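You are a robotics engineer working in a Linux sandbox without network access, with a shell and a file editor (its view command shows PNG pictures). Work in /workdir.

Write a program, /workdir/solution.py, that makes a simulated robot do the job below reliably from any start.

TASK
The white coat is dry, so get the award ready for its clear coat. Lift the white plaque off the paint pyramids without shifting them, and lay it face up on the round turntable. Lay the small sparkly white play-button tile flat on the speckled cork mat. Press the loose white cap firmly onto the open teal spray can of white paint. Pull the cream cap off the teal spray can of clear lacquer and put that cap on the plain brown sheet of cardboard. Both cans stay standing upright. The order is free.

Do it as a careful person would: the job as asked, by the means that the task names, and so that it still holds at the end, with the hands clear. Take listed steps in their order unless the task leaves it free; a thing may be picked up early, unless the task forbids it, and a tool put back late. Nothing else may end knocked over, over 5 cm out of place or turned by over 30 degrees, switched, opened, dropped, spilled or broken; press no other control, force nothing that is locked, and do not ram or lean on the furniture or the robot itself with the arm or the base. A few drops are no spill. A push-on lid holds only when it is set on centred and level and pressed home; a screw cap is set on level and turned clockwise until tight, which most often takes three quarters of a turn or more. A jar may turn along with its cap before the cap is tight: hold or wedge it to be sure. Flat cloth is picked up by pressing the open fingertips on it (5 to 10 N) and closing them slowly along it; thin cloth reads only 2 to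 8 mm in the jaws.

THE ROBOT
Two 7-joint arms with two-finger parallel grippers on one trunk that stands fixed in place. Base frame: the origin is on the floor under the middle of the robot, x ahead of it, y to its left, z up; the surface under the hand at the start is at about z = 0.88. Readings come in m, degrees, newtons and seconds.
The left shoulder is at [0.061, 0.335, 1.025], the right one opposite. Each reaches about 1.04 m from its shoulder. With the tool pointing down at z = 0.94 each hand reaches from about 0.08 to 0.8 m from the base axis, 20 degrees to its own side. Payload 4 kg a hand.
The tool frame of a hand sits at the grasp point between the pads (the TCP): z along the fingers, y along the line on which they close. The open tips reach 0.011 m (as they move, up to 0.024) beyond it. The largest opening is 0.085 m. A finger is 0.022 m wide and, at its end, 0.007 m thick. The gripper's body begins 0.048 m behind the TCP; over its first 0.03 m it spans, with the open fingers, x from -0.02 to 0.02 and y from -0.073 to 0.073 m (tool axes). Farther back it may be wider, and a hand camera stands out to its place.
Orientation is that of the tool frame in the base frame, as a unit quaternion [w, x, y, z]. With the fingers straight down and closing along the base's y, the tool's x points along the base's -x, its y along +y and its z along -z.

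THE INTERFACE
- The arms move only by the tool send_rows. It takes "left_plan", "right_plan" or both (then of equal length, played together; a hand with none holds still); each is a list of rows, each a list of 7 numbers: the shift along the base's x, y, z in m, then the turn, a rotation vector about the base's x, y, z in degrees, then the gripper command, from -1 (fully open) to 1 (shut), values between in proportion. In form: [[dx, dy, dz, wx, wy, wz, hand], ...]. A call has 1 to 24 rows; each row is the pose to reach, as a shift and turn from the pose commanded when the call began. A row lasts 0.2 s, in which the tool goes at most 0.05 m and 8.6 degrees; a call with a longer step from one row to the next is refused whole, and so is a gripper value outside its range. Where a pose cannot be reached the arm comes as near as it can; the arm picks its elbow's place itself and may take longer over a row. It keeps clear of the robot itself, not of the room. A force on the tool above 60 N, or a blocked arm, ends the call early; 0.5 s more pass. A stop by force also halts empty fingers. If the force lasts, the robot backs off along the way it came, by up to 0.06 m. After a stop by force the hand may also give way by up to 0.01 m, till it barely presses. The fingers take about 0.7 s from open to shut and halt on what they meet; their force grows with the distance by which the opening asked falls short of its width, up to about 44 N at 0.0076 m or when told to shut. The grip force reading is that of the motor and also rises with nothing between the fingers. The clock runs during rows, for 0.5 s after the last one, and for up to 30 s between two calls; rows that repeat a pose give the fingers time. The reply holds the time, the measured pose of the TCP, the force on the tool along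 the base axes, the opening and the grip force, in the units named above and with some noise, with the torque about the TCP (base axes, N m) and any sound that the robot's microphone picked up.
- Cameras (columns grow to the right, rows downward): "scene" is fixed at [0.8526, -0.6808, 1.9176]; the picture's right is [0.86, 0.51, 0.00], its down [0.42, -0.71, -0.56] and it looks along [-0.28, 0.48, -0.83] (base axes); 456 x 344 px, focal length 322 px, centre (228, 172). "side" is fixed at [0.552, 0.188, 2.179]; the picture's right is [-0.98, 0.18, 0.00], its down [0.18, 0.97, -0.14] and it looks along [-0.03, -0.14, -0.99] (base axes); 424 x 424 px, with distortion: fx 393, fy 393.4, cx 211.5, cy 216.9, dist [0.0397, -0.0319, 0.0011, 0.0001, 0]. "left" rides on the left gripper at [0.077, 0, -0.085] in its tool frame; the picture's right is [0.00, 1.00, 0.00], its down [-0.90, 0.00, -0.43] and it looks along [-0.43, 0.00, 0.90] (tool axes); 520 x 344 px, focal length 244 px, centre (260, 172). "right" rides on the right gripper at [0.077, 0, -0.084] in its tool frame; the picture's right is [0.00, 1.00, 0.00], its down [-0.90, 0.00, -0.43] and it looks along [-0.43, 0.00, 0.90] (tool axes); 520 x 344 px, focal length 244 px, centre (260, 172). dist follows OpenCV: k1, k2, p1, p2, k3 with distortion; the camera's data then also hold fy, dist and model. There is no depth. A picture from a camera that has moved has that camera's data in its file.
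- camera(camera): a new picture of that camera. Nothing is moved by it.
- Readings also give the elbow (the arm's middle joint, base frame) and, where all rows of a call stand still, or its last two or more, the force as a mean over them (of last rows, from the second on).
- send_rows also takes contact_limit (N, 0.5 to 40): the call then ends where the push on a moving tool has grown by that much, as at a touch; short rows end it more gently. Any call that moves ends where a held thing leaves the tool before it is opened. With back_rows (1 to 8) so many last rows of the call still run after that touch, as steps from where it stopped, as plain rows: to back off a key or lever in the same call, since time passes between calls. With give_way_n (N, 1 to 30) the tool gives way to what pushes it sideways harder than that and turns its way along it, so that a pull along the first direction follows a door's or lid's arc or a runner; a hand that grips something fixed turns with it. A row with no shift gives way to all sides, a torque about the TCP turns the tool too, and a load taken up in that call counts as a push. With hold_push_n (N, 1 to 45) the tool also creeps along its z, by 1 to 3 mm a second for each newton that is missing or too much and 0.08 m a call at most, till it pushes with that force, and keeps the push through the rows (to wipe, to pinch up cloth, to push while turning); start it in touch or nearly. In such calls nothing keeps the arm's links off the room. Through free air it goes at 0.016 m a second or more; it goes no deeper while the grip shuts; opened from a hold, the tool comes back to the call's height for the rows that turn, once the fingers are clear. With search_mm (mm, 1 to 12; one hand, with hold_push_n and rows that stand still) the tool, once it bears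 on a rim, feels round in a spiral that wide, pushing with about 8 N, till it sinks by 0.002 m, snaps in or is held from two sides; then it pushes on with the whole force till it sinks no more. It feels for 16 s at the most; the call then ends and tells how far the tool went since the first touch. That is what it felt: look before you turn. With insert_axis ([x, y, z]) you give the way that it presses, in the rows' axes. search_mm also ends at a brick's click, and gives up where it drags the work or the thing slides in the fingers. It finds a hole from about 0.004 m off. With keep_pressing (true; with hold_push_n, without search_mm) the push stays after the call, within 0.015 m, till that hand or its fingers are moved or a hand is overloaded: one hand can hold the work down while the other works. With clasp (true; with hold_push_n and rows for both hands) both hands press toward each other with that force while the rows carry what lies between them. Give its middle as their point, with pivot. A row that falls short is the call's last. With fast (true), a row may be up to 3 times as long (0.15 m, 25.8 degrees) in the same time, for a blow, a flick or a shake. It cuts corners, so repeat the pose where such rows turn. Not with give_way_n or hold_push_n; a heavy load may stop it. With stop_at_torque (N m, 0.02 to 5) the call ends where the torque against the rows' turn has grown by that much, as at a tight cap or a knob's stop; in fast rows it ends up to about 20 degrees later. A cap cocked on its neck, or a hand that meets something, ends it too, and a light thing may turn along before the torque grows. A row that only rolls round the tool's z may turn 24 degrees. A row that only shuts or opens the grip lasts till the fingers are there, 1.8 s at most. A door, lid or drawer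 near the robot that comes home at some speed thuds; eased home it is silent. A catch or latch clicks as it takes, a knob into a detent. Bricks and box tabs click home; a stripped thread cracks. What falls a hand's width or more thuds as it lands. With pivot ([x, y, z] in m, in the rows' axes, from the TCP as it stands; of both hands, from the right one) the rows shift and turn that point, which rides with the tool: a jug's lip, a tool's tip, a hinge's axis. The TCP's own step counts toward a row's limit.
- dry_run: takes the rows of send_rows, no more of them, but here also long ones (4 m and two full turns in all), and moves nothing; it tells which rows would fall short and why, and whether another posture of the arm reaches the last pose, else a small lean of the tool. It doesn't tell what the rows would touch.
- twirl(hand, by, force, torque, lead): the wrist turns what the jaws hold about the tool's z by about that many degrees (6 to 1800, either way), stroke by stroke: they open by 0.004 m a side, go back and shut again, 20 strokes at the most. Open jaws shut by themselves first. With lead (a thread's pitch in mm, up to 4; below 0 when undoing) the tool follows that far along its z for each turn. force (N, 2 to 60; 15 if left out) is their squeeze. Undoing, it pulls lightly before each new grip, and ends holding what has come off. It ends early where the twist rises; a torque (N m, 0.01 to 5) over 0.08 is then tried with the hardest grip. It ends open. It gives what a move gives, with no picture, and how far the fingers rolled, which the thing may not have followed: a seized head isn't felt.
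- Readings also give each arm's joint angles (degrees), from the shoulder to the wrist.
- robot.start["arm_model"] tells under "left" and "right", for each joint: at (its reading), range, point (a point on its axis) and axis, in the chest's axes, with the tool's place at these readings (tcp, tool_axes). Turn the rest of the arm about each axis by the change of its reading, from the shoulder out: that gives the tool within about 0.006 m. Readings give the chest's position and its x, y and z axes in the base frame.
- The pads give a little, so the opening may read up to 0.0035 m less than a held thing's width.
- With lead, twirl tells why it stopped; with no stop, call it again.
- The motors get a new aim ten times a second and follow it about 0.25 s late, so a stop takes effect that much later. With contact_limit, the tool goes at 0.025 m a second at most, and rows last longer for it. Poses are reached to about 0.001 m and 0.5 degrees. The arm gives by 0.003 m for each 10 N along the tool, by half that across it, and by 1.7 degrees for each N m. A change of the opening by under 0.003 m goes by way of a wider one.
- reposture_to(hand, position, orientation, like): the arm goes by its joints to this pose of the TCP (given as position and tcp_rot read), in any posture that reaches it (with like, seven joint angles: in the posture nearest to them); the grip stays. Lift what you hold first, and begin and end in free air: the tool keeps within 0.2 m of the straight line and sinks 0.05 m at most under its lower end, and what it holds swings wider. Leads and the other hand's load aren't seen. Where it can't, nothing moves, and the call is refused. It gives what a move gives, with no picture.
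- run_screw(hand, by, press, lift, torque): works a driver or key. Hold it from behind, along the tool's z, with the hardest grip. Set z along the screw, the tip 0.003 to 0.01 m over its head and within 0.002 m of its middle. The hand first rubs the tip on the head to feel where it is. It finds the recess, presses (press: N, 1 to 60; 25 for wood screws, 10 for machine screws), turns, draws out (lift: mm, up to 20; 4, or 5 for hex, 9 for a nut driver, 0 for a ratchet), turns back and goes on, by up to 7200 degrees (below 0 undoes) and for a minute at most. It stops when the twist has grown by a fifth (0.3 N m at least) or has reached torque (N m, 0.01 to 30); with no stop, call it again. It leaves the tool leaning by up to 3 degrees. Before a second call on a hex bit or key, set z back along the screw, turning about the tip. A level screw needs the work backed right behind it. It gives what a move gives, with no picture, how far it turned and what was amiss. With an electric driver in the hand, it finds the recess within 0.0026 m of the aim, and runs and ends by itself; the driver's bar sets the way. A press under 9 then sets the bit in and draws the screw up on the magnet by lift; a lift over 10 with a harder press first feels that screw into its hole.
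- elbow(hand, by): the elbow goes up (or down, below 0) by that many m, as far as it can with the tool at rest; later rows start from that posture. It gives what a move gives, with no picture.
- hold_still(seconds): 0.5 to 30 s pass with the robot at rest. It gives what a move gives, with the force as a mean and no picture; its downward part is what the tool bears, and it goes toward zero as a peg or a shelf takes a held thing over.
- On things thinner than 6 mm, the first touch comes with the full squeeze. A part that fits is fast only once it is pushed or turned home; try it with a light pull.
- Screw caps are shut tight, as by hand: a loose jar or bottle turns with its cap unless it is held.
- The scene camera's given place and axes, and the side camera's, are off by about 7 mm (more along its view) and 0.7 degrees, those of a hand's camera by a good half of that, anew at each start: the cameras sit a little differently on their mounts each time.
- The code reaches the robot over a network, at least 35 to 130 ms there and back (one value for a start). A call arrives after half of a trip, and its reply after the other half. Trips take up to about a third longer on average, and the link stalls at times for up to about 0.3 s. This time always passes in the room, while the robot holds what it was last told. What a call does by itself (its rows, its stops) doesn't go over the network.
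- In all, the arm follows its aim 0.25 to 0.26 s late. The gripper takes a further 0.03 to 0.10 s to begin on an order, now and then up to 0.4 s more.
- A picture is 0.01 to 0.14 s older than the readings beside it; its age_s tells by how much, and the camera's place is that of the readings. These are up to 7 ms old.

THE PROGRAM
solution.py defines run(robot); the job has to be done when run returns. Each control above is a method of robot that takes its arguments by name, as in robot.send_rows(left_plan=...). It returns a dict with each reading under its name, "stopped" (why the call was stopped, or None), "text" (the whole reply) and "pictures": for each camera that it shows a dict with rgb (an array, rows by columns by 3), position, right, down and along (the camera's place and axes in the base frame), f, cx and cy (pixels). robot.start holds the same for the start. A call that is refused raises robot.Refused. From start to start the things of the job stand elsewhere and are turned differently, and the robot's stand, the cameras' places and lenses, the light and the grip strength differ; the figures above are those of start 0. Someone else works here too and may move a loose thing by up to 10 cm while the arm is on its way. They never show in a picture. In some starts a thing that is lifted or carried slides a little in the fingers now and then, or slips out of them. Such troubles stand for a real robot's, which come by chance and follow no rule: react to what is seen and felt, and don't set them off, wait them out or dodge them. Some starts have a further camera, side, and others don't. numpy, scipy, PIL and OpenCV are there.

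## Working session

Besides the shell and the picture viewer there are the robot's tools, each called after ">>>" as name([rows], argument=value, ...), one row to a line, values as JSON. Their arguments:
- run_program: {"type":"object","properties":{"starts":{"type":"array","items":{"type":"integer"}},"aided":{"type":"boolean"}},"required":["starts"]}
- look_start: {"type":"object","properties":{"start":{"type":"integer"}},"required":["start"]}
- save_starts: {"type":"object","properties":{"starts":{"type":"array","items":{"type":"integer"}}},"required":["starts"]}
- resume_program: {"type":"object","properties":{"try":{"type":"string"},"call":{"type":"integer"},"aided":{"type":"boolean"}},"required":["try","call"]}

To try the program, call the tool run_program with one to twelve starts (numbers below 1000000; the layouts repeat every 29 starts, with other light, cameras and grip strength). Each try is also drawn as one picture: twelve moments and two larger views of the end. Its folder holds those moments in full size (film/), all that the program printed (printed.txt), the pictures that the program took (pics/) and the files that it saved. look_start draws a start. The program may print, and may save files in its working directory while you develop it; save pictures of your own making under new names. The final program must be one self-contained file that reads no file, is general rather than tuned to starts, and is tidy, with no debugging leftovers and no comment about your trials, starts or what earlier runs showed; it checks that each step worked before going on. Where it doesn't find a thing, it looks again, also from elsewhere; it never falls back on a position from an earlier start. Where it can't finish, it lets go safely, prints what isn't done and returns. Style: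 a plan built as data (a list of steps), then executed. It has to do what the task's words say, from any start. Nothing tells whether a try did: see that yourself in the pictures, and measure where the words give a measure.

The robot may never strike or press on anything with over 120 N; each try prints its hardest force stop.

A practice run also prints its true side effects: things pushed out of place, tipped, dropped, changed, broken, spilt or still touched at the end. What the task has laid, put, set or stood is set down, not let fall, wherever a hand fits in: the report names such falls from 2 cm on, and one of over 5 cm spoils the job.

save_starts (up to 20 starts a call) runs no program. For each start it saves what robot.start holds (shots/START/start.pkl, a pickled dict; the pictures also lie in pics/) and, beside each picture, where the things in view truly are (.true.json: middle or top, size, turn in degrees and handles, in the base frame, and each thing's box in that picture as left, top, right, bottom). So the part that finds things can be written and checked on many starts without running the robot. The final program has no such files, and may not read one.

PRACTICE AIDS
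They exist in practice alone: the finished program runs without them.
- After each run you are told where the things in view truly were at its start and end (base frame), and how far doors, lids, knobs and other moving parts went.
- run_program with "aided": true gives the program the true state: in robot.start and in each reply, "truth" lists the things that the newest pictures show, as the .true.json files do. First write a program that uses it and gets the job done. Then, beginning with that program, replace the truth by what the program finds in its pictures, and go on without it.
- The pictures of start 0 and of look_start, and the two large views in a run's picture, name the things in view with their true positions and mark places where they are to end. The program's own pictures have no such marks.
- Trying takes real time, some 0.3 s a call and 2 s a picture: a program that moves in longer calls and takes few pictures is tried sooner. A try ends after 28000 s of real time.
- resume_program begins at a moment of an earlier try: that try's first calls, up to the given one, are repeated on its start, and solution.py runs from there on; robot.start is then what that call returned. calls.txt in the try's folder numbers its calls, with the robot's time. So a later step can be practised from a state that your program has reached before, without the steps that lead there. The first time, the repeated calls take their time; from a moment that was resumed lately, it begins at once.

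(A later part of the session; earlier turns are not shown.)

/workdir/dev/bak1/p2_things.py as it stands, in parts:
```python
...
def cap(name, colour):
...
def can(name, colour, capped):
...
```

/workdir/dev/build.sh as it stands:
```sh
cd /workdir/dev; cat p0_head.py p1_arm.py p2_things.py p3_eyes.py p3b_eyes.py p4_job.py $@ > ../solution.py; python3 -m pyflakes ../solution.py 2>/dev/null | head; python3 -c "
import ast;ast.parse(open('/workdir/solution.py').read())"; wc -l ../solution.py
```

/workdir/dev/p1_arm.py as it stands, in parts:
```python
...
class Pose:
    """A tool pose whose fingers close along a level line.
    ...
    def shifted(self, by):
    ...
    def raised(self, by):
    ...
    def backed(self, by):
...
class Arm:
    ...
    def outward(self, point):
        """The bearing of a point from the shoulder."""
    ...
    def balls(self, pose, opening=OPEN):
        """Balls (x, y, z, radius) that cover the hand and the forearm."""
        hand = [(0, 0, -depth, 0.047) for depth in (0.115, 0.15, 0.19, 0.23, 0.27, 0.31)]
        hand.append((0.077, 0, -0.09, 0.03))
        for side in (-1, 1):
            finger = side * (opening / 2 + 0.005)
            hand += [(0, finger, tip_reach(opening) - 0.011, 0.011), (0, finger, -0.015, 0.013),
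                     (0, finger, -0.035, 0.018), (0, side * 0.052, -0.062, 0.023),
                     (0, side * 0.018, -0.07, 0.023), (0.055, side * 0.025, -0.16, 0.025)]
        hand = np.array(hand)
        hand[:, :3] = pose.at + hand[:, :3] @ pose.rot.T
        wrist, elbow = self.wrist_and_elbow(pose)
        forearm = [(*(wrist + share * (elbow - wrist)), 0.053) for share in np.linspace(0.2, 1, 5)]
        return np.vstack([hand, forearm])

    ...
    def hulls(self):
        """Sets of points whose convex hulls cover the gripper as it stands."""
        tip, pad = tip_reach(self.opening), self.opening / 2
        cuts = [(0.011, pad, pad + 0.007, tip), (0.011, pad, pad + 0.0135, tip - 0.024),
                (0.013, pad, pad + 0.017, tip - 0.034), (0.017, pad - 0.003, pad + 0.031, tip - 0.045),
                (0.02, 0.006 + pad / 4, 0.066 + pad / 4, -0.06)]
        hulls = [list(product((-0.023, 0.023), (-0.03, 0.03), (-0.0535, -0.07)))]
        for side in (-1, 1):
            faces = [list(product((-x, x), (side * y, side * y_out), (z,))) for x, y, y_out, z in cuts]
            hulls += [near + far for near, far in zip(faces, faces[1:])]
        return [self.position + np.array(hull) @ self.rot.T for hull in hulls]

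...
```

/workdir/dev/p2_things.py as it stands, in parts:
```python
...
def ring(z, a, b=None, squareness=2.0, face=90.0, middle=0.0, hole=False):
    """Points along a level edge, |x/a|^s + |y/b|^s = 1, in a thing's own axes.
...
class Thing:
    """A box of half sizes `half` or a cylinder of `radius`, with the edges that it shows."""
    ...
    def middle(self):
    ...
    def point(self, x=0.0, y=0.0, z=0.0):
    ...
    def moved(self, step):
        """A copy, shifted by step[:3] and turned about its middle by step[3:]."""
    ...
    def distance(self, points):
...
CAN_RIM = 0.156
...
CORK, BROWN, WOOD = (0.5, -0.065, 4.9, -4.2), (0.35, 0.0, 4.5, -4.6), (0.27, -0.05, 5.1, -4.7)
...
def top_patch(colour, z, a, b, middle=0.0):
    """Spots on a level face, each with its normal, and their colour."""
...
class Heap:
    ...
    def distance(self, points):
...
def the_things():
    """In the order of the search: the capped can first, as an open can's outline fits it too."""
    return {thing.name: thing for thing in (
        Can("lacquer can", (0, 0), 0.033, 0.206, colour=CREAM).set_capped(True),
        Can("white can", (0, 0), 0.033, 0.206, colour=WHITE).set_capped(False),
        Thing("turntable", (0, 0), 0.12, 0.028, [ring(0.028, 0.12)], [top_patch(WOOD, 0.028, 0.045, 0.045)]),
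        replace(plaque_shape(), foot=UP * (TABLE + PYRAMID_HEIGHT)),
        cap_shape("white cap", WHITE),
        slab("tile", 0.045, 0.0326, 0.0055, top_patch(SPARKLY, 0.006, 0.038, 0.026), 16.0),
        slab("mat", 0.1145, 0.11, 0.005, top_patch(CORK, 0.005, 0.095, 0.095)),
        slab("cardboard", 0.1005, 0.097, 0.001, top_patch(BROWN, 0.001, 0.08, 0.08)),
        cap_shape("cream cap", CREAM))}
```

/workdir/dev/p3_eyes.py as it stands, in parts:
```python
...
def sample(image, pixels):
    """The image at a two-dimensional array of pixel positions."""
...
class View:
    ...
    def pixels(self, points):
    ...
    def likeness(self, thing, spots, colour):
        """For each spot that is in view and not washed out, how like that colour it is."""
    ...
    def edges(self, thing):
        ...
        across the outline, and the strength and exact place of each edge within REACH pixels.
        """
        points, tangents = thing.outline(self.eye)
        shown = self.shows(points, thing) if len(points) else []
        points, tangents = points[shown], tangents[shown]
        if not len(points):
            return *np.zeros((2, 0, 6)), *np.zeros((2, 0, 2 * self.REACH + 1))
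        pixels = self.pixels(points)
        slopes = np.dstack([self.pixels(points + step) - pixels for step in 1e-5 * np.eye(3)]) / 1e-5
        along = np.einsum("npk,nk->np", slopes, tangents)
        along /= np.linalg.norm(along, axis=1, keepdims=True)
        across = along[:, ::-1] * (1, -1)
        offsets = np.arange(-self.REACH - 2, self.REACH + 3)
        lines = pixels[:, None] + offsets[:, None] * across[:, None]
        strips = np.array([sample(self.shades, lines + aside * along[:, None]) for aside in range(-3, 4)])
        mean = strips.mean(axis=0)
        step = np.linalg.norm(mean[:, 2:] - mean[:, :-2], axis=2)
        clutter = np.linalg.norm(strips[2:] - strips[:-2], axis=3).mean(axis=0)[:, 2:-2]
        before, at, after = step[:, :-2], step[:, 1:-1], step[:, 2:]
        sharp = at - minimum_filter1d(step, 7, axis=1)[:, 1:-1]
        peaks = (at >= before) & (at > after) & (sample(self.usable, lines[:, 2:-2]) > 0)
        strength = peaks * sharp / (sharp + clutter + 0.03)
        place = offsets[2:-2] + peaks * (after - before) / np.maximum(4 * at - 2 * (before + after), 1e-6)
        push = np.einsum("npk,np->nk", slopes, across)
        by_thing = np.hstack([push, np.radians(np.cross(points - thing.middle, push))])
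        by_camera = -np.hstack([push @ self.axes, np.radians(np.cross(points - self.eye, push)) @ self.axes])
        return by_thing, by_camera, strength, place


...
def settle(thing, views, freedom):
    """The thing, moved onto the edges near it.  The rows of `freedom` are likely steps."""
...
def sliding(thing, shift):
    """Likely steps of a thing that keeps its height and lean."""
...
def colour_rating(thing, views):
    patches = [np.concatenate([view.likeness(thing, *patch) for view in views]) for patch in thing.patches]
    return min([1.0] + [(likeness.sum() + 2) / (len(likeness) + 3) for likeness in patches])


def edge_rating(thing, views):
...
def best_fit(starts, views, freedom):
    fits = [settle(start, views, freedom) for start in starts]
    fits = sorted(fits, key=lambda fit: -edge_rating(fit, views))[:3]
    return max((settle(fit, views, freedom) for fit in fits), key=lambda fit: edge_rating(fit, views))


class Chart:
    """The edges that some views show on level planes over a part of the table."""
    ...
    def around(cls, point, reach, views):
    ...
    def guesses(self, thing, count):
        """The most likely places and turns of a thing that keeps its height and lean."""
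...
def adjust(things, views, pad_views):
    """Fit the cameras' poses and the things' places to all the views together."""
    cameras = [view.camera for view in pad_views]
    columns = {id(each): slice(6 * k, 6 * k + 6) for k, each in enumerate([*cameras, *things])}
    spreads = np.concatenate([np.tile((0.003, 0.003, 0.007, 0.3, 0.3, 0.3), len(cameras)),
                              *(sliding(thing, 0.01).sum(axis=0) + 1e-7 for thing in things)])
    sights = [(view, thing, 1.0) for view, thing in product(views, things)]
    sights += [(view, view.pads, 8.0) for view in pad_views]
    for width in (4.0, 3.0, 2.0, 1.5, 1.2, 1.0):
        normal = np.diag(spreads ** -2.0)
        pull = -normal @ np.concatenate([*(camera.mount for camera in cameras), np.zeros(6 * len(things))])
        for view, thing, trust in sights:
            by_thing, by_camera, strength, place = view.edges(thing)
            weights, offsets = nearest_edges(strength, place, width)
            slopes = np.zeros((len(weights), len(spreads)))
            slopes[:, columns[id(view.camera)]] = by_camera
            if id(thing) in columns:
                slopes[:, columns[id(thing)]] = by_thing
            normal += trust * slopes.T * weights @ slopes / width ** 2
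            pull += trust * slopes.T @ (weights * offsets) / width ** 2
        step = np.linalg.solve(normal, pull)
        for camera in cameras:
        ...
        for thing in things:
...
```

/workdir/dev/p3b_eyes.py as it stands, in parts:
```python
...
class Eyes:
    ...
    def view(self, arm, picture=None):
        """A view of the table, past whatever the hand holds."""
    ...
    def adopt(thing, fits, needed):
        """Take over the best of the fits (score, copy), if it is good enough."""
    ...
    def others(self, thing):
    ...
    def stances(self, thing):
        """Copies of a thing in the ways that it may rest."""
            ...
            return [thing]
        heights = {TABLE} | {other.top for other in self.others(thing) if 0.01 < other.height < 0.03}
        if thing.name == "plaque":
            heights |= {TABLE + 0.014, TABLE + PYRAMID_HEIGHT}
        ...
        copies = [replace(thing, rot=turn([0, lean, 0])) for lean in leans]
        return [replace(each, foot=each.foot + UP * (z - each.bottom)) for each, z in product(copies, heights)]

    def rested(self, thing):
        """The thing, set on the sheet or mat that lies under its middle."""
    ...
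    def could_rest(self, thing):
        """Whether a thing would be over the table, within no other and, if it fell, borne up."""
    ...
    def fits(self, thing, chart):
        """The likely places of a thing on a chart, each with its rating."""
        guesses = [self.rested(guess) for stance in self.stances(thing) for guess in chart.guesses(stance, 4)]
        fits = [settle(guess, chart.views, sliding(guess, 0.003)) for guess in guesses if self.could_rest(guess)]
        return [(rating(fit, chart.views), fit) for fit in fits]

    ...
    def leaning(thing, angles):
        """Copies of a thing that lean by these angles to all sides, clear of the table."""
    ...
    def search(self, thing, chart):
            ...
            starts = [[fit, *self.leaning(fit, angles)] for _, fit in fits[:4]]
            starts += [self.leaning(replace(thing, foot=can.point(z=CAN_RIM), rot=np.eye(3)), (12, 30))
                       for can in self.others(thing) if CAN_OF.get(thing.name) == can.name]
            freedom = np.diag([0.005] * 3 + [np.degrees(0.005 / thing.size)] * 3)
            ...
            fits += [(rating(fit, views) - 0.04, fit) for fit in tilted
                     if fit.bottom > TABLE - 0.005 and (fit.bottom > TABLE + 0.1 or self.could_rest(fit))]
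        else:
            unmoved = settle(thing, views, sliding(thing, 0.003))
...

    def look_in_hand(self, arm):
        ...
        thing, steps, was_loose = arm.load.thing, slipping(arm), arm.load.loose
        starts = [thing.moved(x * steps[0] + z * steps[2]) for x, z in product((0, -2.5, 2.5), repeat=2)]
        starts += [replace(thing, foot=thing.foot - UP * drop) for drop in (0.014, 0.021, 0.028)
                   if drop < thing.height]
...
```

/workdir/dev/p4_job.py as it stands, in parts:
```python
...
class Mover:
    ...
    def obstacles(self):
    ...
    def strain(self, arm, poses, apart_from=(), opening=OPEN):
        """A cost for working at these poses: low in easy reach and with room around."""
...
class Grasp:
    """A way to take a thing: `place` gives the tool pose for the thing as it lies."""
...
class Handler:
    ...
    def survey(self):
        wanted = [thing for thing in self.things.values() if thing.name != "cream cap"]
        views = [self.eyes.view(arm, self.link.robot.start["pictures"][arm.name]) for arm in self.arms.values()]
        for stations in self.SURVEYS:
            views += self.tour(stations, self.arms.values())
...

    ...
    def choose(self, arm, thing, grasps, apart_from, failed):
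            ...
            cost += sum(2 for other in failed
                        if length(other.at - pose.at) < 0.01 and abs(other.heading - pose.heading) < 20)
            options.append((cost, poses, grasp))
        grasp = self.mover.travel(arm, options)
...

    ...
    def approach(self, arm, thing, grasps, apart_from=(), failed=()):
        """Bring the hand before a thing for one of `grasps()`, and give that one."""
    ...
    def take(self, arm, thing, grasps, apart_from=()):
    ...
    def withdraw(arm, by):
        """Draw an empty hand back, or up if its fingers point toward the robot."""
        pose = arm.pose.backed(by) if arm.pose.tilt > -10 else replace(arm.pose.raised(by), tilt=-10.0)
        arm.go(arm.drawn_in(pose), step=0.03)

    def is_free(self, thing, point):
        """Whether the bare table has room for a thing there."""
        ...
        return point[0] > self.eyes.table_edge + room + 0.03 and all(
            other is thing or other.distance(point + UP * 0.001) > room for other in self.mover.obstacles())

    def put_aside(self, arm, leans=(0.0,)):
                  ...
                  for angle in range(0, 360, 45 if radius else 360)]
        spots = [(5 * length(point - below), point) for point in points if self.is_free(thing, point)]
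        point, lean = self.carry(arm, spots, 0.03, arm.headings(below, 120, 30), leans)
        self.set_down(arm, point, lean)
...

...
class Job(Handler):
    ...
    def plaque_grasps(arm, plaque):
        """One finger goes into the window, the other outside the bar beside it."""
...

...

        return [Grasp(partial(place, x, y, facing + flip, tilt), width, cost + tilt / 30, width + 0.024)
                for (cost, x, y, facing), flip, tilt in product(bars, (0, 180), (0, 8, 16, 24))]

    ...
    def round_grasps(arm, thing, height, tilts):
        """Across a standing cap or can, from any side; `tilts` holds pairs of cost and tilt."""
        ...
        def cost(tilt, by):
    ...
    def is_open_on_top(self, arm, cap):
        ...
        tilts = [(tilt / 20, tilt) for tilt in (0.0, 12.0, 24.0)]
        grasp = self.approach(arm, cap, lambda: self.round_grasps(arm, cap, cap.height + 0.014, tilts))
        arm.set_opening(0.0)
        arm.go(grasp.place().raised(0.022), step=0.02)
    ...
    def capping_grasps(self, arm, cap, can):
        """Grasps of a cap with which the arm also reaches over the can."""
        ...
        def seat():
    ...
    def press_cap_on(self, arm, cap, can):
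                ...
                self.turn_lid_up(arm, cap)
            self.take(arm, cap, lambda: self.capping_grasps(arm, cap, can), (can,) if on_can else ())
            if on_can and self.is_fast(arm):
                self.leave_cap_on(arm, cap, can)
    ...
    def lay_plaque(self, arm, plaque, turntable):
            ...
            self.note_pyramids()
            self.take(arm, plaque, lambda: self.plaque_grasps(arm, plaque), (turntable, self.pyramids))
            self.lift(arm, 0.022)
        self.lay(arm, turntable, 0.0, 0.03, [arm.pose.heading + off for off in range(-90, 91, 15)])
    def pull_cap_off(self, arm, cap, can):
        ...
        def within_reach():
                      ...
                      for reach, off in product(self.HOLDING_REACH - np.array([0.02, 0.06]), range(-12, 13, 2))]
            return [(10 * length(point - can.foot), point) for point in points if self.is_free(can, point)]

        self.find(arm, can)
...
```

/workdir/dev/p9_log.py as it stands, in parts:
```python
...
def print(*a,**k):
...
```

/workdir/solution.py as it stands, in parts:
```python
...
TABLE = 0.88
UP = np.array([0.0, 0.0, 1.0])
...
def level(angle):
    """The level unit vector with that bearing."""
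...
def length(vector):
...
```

```bash
cd /workdir/dev; mkdir -p bak5; cp p*.py bak5/; cp ../solution.py /tmp/before.py; cat > e11.py <<'E'
# wrap long lines: (file, line, text after which to break, indent of the next line, [prefix edits])
W={
'p1_arm.py':{
217:"""                (0.013, pad, pad + 0.017, tip - 0.034),
                (0.017, pad - 0.003, pad + 0.031, tip - 0.045),""",
221:"""            faces = [list(product((-x, x), (side * y, side * y_out), (z,)))
                     for x, y, y_out, z in cuts]"""},
'p2_things.py':{
59:"""        return (self.middle[2] - rises @ (*self.half, self.height / 2)
                - self.radius * length(rises[:2]))""",
79:"""        return (np.linalg.norm(np.maximum(out, 0), axis=-1) + np.minimum(out.max(axis=-1), 0)
                - self.radius)""",
100:"""                      for side in (-1, 1)
                      for z in np.arange(0.004, min(self.height, CAN_RIM) - 0.006, 0.005)]""",
198:"""        Thing("turntable", (0, 0), 0.12, 0.028, [ring(0.028, 0.12)],
              [top_patch(WOOD, 0.028, 0.045, 0.045)]),"""},
'p3_eyes.py':{
71:"""            if (not blocker.found or blocker.name == thing.name
                    or blocker.top < thing.bottom + 0.003):""",
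103:"""        slopes = np.dstack([self.pixels(points + step) - pixels
                            for step in 1e-5 * np.eye(3)]) / 1e-5""",
109:"""        strips = np.array([sample(self.shades, lines + aside * along[:, None])
                           for aside in range(-3, 4)])""",
117:"""        bulge = np.maximum(4 * at - 2 * (before + after), 1e-6)
        place = offsets[2:-2] + peaks * (after - before) / bulge""",
120:"""        by_camera = -np.hstack([push @ self.axes,
                                np.radians(np.cross(points - self.eye, push)) @ self.axes])""",
178:"""    patches = [np.concatenate([view.likeness(thing, *patch) for view in views])
               for patch in thing.patches]""",
195:"""    return max((settle(fit, views, freedom) for fit in fits),
               key=lambda fit: edge_rating(fit, views))""",
296:"""        pull = -normal @ np.concatenate([*(camera.mount for camera in cameras),
                                         np.zeros(6 * len(things))])"""},
'p3b_eyes.py':{
7:"""    axes = np.arange(0.3, 1.2, 0.005), np.arange(-1.1, 0.9, 0.005), [TABLE + 0.02]
    grid = np.stack(np.meshgrid(*axes), axis=-1)[:, :, 0]""",
8:None,
47:"""        found = [thing for thing in wanted if thing.found]
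        adjust([thing for thing in found if thing.height > 0.002], views, pad_views)""",
48:"""        self.table_edge = min((thing.foot[0] - thing.radius - 0.02 for thing in found),""",
67:"""        heights = {TABLE} | {other.top for other in self.others(thing)
                             if 0.01 < other.height < 0.03}""",
72:"""        return [replace(each, foot=each.foot + UP * (z - each.bottom))
                for each, z in product(copies, heights)]""",
93:"""        guesses = [self.rested(guess) for stance in self.stances(thing)
                   for guess in chart.guesses(stance, 4)]""",
94:"""        fits = [settle(guess, chart.views, sliding(guess, 0.003))
                for guess in guesses if self.could_rest(guess)]""",
103:"""                around = Chart.around(other.middle, 0.13, views)
                self.adopt(other, self.fits(other, around), self.SURE)""",
125:'''        """Look for a lost thing.  One that fell may lean, and a cap may be on its can."""''',
130:"""            starts += [self.leaning(replace(thing, foot=can.point(z=CAN_RIM), rot=np.eye(3)),
                                    (12, 30))""",
135:"""                     if fit.bottom > TABLE - 0.005
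                     and (fit.bottom > TABLE + 0.1 or self.could_rest(fit))]""",
145:"""        starts = [thing.moved(x * steps[0] + z * steps[2])
                  for x, z in product((0, -2.5, 2.5), repeat=2)]"""},
'p4_job.py':{
147:"""            cost = self.strain(arm, [pose]) + abs(off) / 30 + abs(lean) / 20
            options.append((cost, [pose], None))""",
186:"""            pose = Pose(np.array([x, y * arm.side, TABLE + z]), heading * arm.side, tilt)""",
198:"""        views = [self.eyes.view(arm, self.link.robot.start["pictures"][arm.name])
                 for arm in self.arms.values()]""",
252:"""                        if length(other.at - pose.at) < 0.01
                        and abs(other.heading - pose.heading) < 20)""",
347:"""        pose = arm.pose.backed(by)
        if arm.pose.tilt <= -10:
            pose = replace(arm.pose.raised(by), tilt=-10.0)""",
354:"""            other is thing or other.distance(point + UP * 0.001) > room
            for other in self.mover.obstacles())""",
362:"""        spots = [(5 * length(point - below), point) for point in points
                 if self.is_free(thing, point)]""",
420:"""        return [Grasp(partial(place, x, y, facing + flip, tilt), width, cost + tilt / 30,
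                      opening=width + 0.024)""",
455:"""            in_range = -44 < tilt + by < 70
            return max(abs(tilt - 10), abs(tilt + by - 10)) / 50 + (0 if in_range else 4)""",
463:"""            costed = [(min(cost(tilt, 90), cost(tilt, -90)), tilt) for tilt in tilts]
            return self.round_grasps(arm, cap, 0.028, costed)""",
466:"""                for flip, way in ((0, 1), (180, -1))
                for tilt, along in product(tilts, (0, 0.015, -0.015))]""",
483:"""        grasp = self.approach(arm, cap,
                              lambda: self.round_grasps(arm, cap, cap.height + 0.014, tilts))""",
535:"""        at = can.point(z=CAN_RIM + self.OVER_NOZZLE + grip)
        over = [Pose(at, arm.outward(can.foot), float(tilt)) for tilt in range(8, 57, 8)]""",
536:None,
558:"""                short = 0.05 + 0.0014 * max(seat.tilt, 0)
                poses = [over.shifted(-short * level(heading)), over, seat]""",
597:"""            self.take(arm, cap, lambda: self.capping_grasps(arm, cap, can),
                      apart_from=(can,) if on_can else ())""",
621:"""            self.take(arm, plaque, lambda: self.plaque_grasps(arm, plaque),
                      apart_from=(turntable, self.pyramids))""",
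629:"""            below, outward = holder.shoulder * (1, 1, 0) + UP * TABLE, holder.outward(can.foot)
            points = [below + (self.HOLDING_REACH - less) * level(outward + off)""",
630:"""                      for less, off in product((0.02, 0.06), range(-12, 13, 2))]""",
631:"""            return [(10 * length(point - can.foot), point) for point in points
                    if self.is_free(can, point)]""",
730:"""        hands = {name: step.hand for step in plan for name in (step.thing, step.target)}
        for name, hand in hands.items():"""}}
for f,ch in W.items():
    L=open(f).read().split('\n')
    for n,new in ch.items(): L[n-1]=new
    open(f,'w').write('\n'.join(l for l in L if l is not None))
E
python3 e11.py; sh build.sh; awk 'length>100{print FNR": "$0}' ../solution.py; python3 - <<'E'
import ast,difflib
a,b=(ast.unparse(ast.parse(open(f).read())).split('\n') for f in('/tmp/before.py','/workdir/solution.py'))
for l in difflib.unified_diff(a,b,n=0,lineterm=''):
    if not l.startswith('@@'): print(l[:230])
E
```

```text
1829 ../solution.py
--- 
+++ 
-        place = offsets[2:-2] + peaks * (after - before) / np.maximum(4 * at - 2 * (before + after), 1e-06)
+        bulge = np.maximum(4 * at - 2 * (before + after), 1e-06)
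+        place = offsets[2:-2] + peaks * (after - before) / bulge
-    grid = np.stack(np.meshgrid(np.arange(0.3, 1.2, 0.005), np.arange(-1.1, 0.9, 0.005), [TABLE + 0.02]), -1)
-    grid = grid[:, :, 0]
+    axes = (np.arange(0.3, 1.2, 0.005), np.arange(-1.1, 0.9, 0.005), [TABLE + 0.02])
+    grid = np.stack(np.meshgrid(*axes), axis=-1)[:, :, 0]
-        adjust([thing for thing in wanted if thing.found and thing.height > 0.002], views, pad_views)
-        self.table_edge = min((thing.foot[0] - thing.radius - 0.02 for thing in wanted if thing.found), default=self.table_edge)
+        found = [thing for thing in wanted if thing.found]
+        adjust([thing for thing in found if thing.height > 0.002], views, pad_views)
+        self.table_edge = min((thing.foot[0] - thing.radius - 0.02 for thing in found), default=self.table_edge)
-                self.adopt(other, self.fits(other, Chart.around(other.middle, 0.13, views)), self.SURE)
+                around = Chart.around(other.middle, 0.13, views)
+                self.adopt(other, self.fits(other, around), self.SURE)
-        """Look for a lost thing on a chart.  One that fell may lean, and a cap may be on its can."""
+        """Look for a lost thing.  One that fell may lean, and a cap may be on its can."""
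-            options.append((self.strain(arm, [pose]) + abs(off) / 30 + abs(lean) / 20, [pose], None))
+            cost = self.strain(arm, [pose]) + abs(off) / 30 + abs(lean) / 20
+            options.append((cost, [pose], None))
-            pose = Pose(np.array([x, y * arm.side, TABLE + z]), float(heading * arm.side), float(tilt))
+            pose = Pose(np.array([x, y * arm.side, TABLE + z]), heading * arm.side, tilt)
-        pose = arm.pose.backed(by) if arm.pose.tilt > -10 else replace(arm.pose.raised(by), tilt=-10.0)
+        pose = arm.pose.backed(by)
+        if arm.pose.tilt <= -10:
+            pose = replace(arm.pose.raised(by), tilt=-10.0)
-        return [Grasp(partial(place, x, y, facing + flip, tilt), width, cost + tilt / 30, width + 0.024) for (cost, x, y, facing), flip, tilt in product(bars, (0, 180), (0, 8, 16, 24))]
+        return [Grasp(partial(place, x, y, facing + flip, tilt), width, cost + tilt / 30, opening=width + 0.024) for (cost, x, y, facing), flip, tilt in product(bars, (0, 180), (0, 8, 16, 24))]
-            return max(abs(tilt - 10), abs(tilt + by - 10)) / 50 + (0 if -44 < tilt + by < 70 else 4)
+            in_range = -44 < tilt + by < 70
+            return max(abs(tilt - 10), abs(tilt + by - 10)) / 50 + (0 if in_range else 4)
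-            return self.round_grasps(arm, cap, 0.028, [(min(cost(t, 90), cost(t, -90)), t) for t in tilts])
-        return [Grasp(partial(place, flip, tilt, along), 2 * cap.radius, cost(tilt, way * min(cap.lean, 90)) + 40 * abs(along)) for (flip, way), tilt, along in product(((0, 1), (180, -1)), tilts, (0, 0.015, -0.015))]
+            costed = [(min(cost(tilt, 90), cost(tilt, -90)), tilt) for tilt in tilts]
+            return self.round_grasps(arm, cap, 0.028, costed)
+        return [Grasp(partial(place, flip, tilt, along), 2 * cap.radius, cost(tilt, way * min(cap.lean, 90)) + 40 * abs(along)) for flip, way in ((0, 1), (180, -1)) for tilt, along in product(tilts, (0, 0.015, -0.015))]
-        over = [Pose(can.point(z=CAN_RIM + self.OVER_NOZZLE + grip), arm.outward(can.foot), float(tilt)) for tilt in range(8, 57, 8)]
+        at = can.point(z=CAN_RIM + self.OVER_NOZZLE + grip)
+        over = [Pose(at, arm.outward(can.foot), float(tilt)) for tilt in range(8, 57, 8)]
-                poses = [over.shifted(-(0.05 + 0.0014 * max(seat.tilt, 0)) * level(heading)), over, seat]
+                short = 0.05 + 0.0014 * max(seat.tilt, 0)
+                poses = [over.shifted(-short * level(heading)), over, seat]
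-            self.take(arm, cap, lambda: self.capping_grasps(arm, cap, can), (can,) if on_can else ())
+            self.take(arm, cap, lambda: self.capping_grasps(arm, cap, can), apart_from=(can,) if on_can else ())
-            self.take(arm, plaque, lambda: self.plaque_grasps(arm, plaque), (turntable, self.pyramids))
+            self.take(arm, plaque, lambda: self.plaque_grasps(arm, plaque), apart_from=(turntable, self.pyramids))
-            points = [holder.shoulder * (1, 1, 0) + UP * TABLE + reach * level(holder.outward(can.foot) + off) for reach, off in product(self.HOLDING_REACH - np.array([0.02, 0.06]), range(-12, 13, 2))]
+            below, outward = (holder.shoulder * (1, 1, 0) + UP * TABLE, holder.outward(can.foot))
+            points = [below + (self.HOLDING_REACH - less) * level(outward + off) for less, off in product((0.02, 0.06), range(-12, 13, 2))]
-        for name, hand in {name: step.hand for step in plan for name in (step.thing, step.target)}.items():
+        hands = {name: step.hand for step in plan for name in (step.thing, step.target)}
+        for name, hand in hands.items():
```

```bash
cd /workdir/dev; sh build.sh p9_log.py
```

```text
1906 ../solution.py
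```

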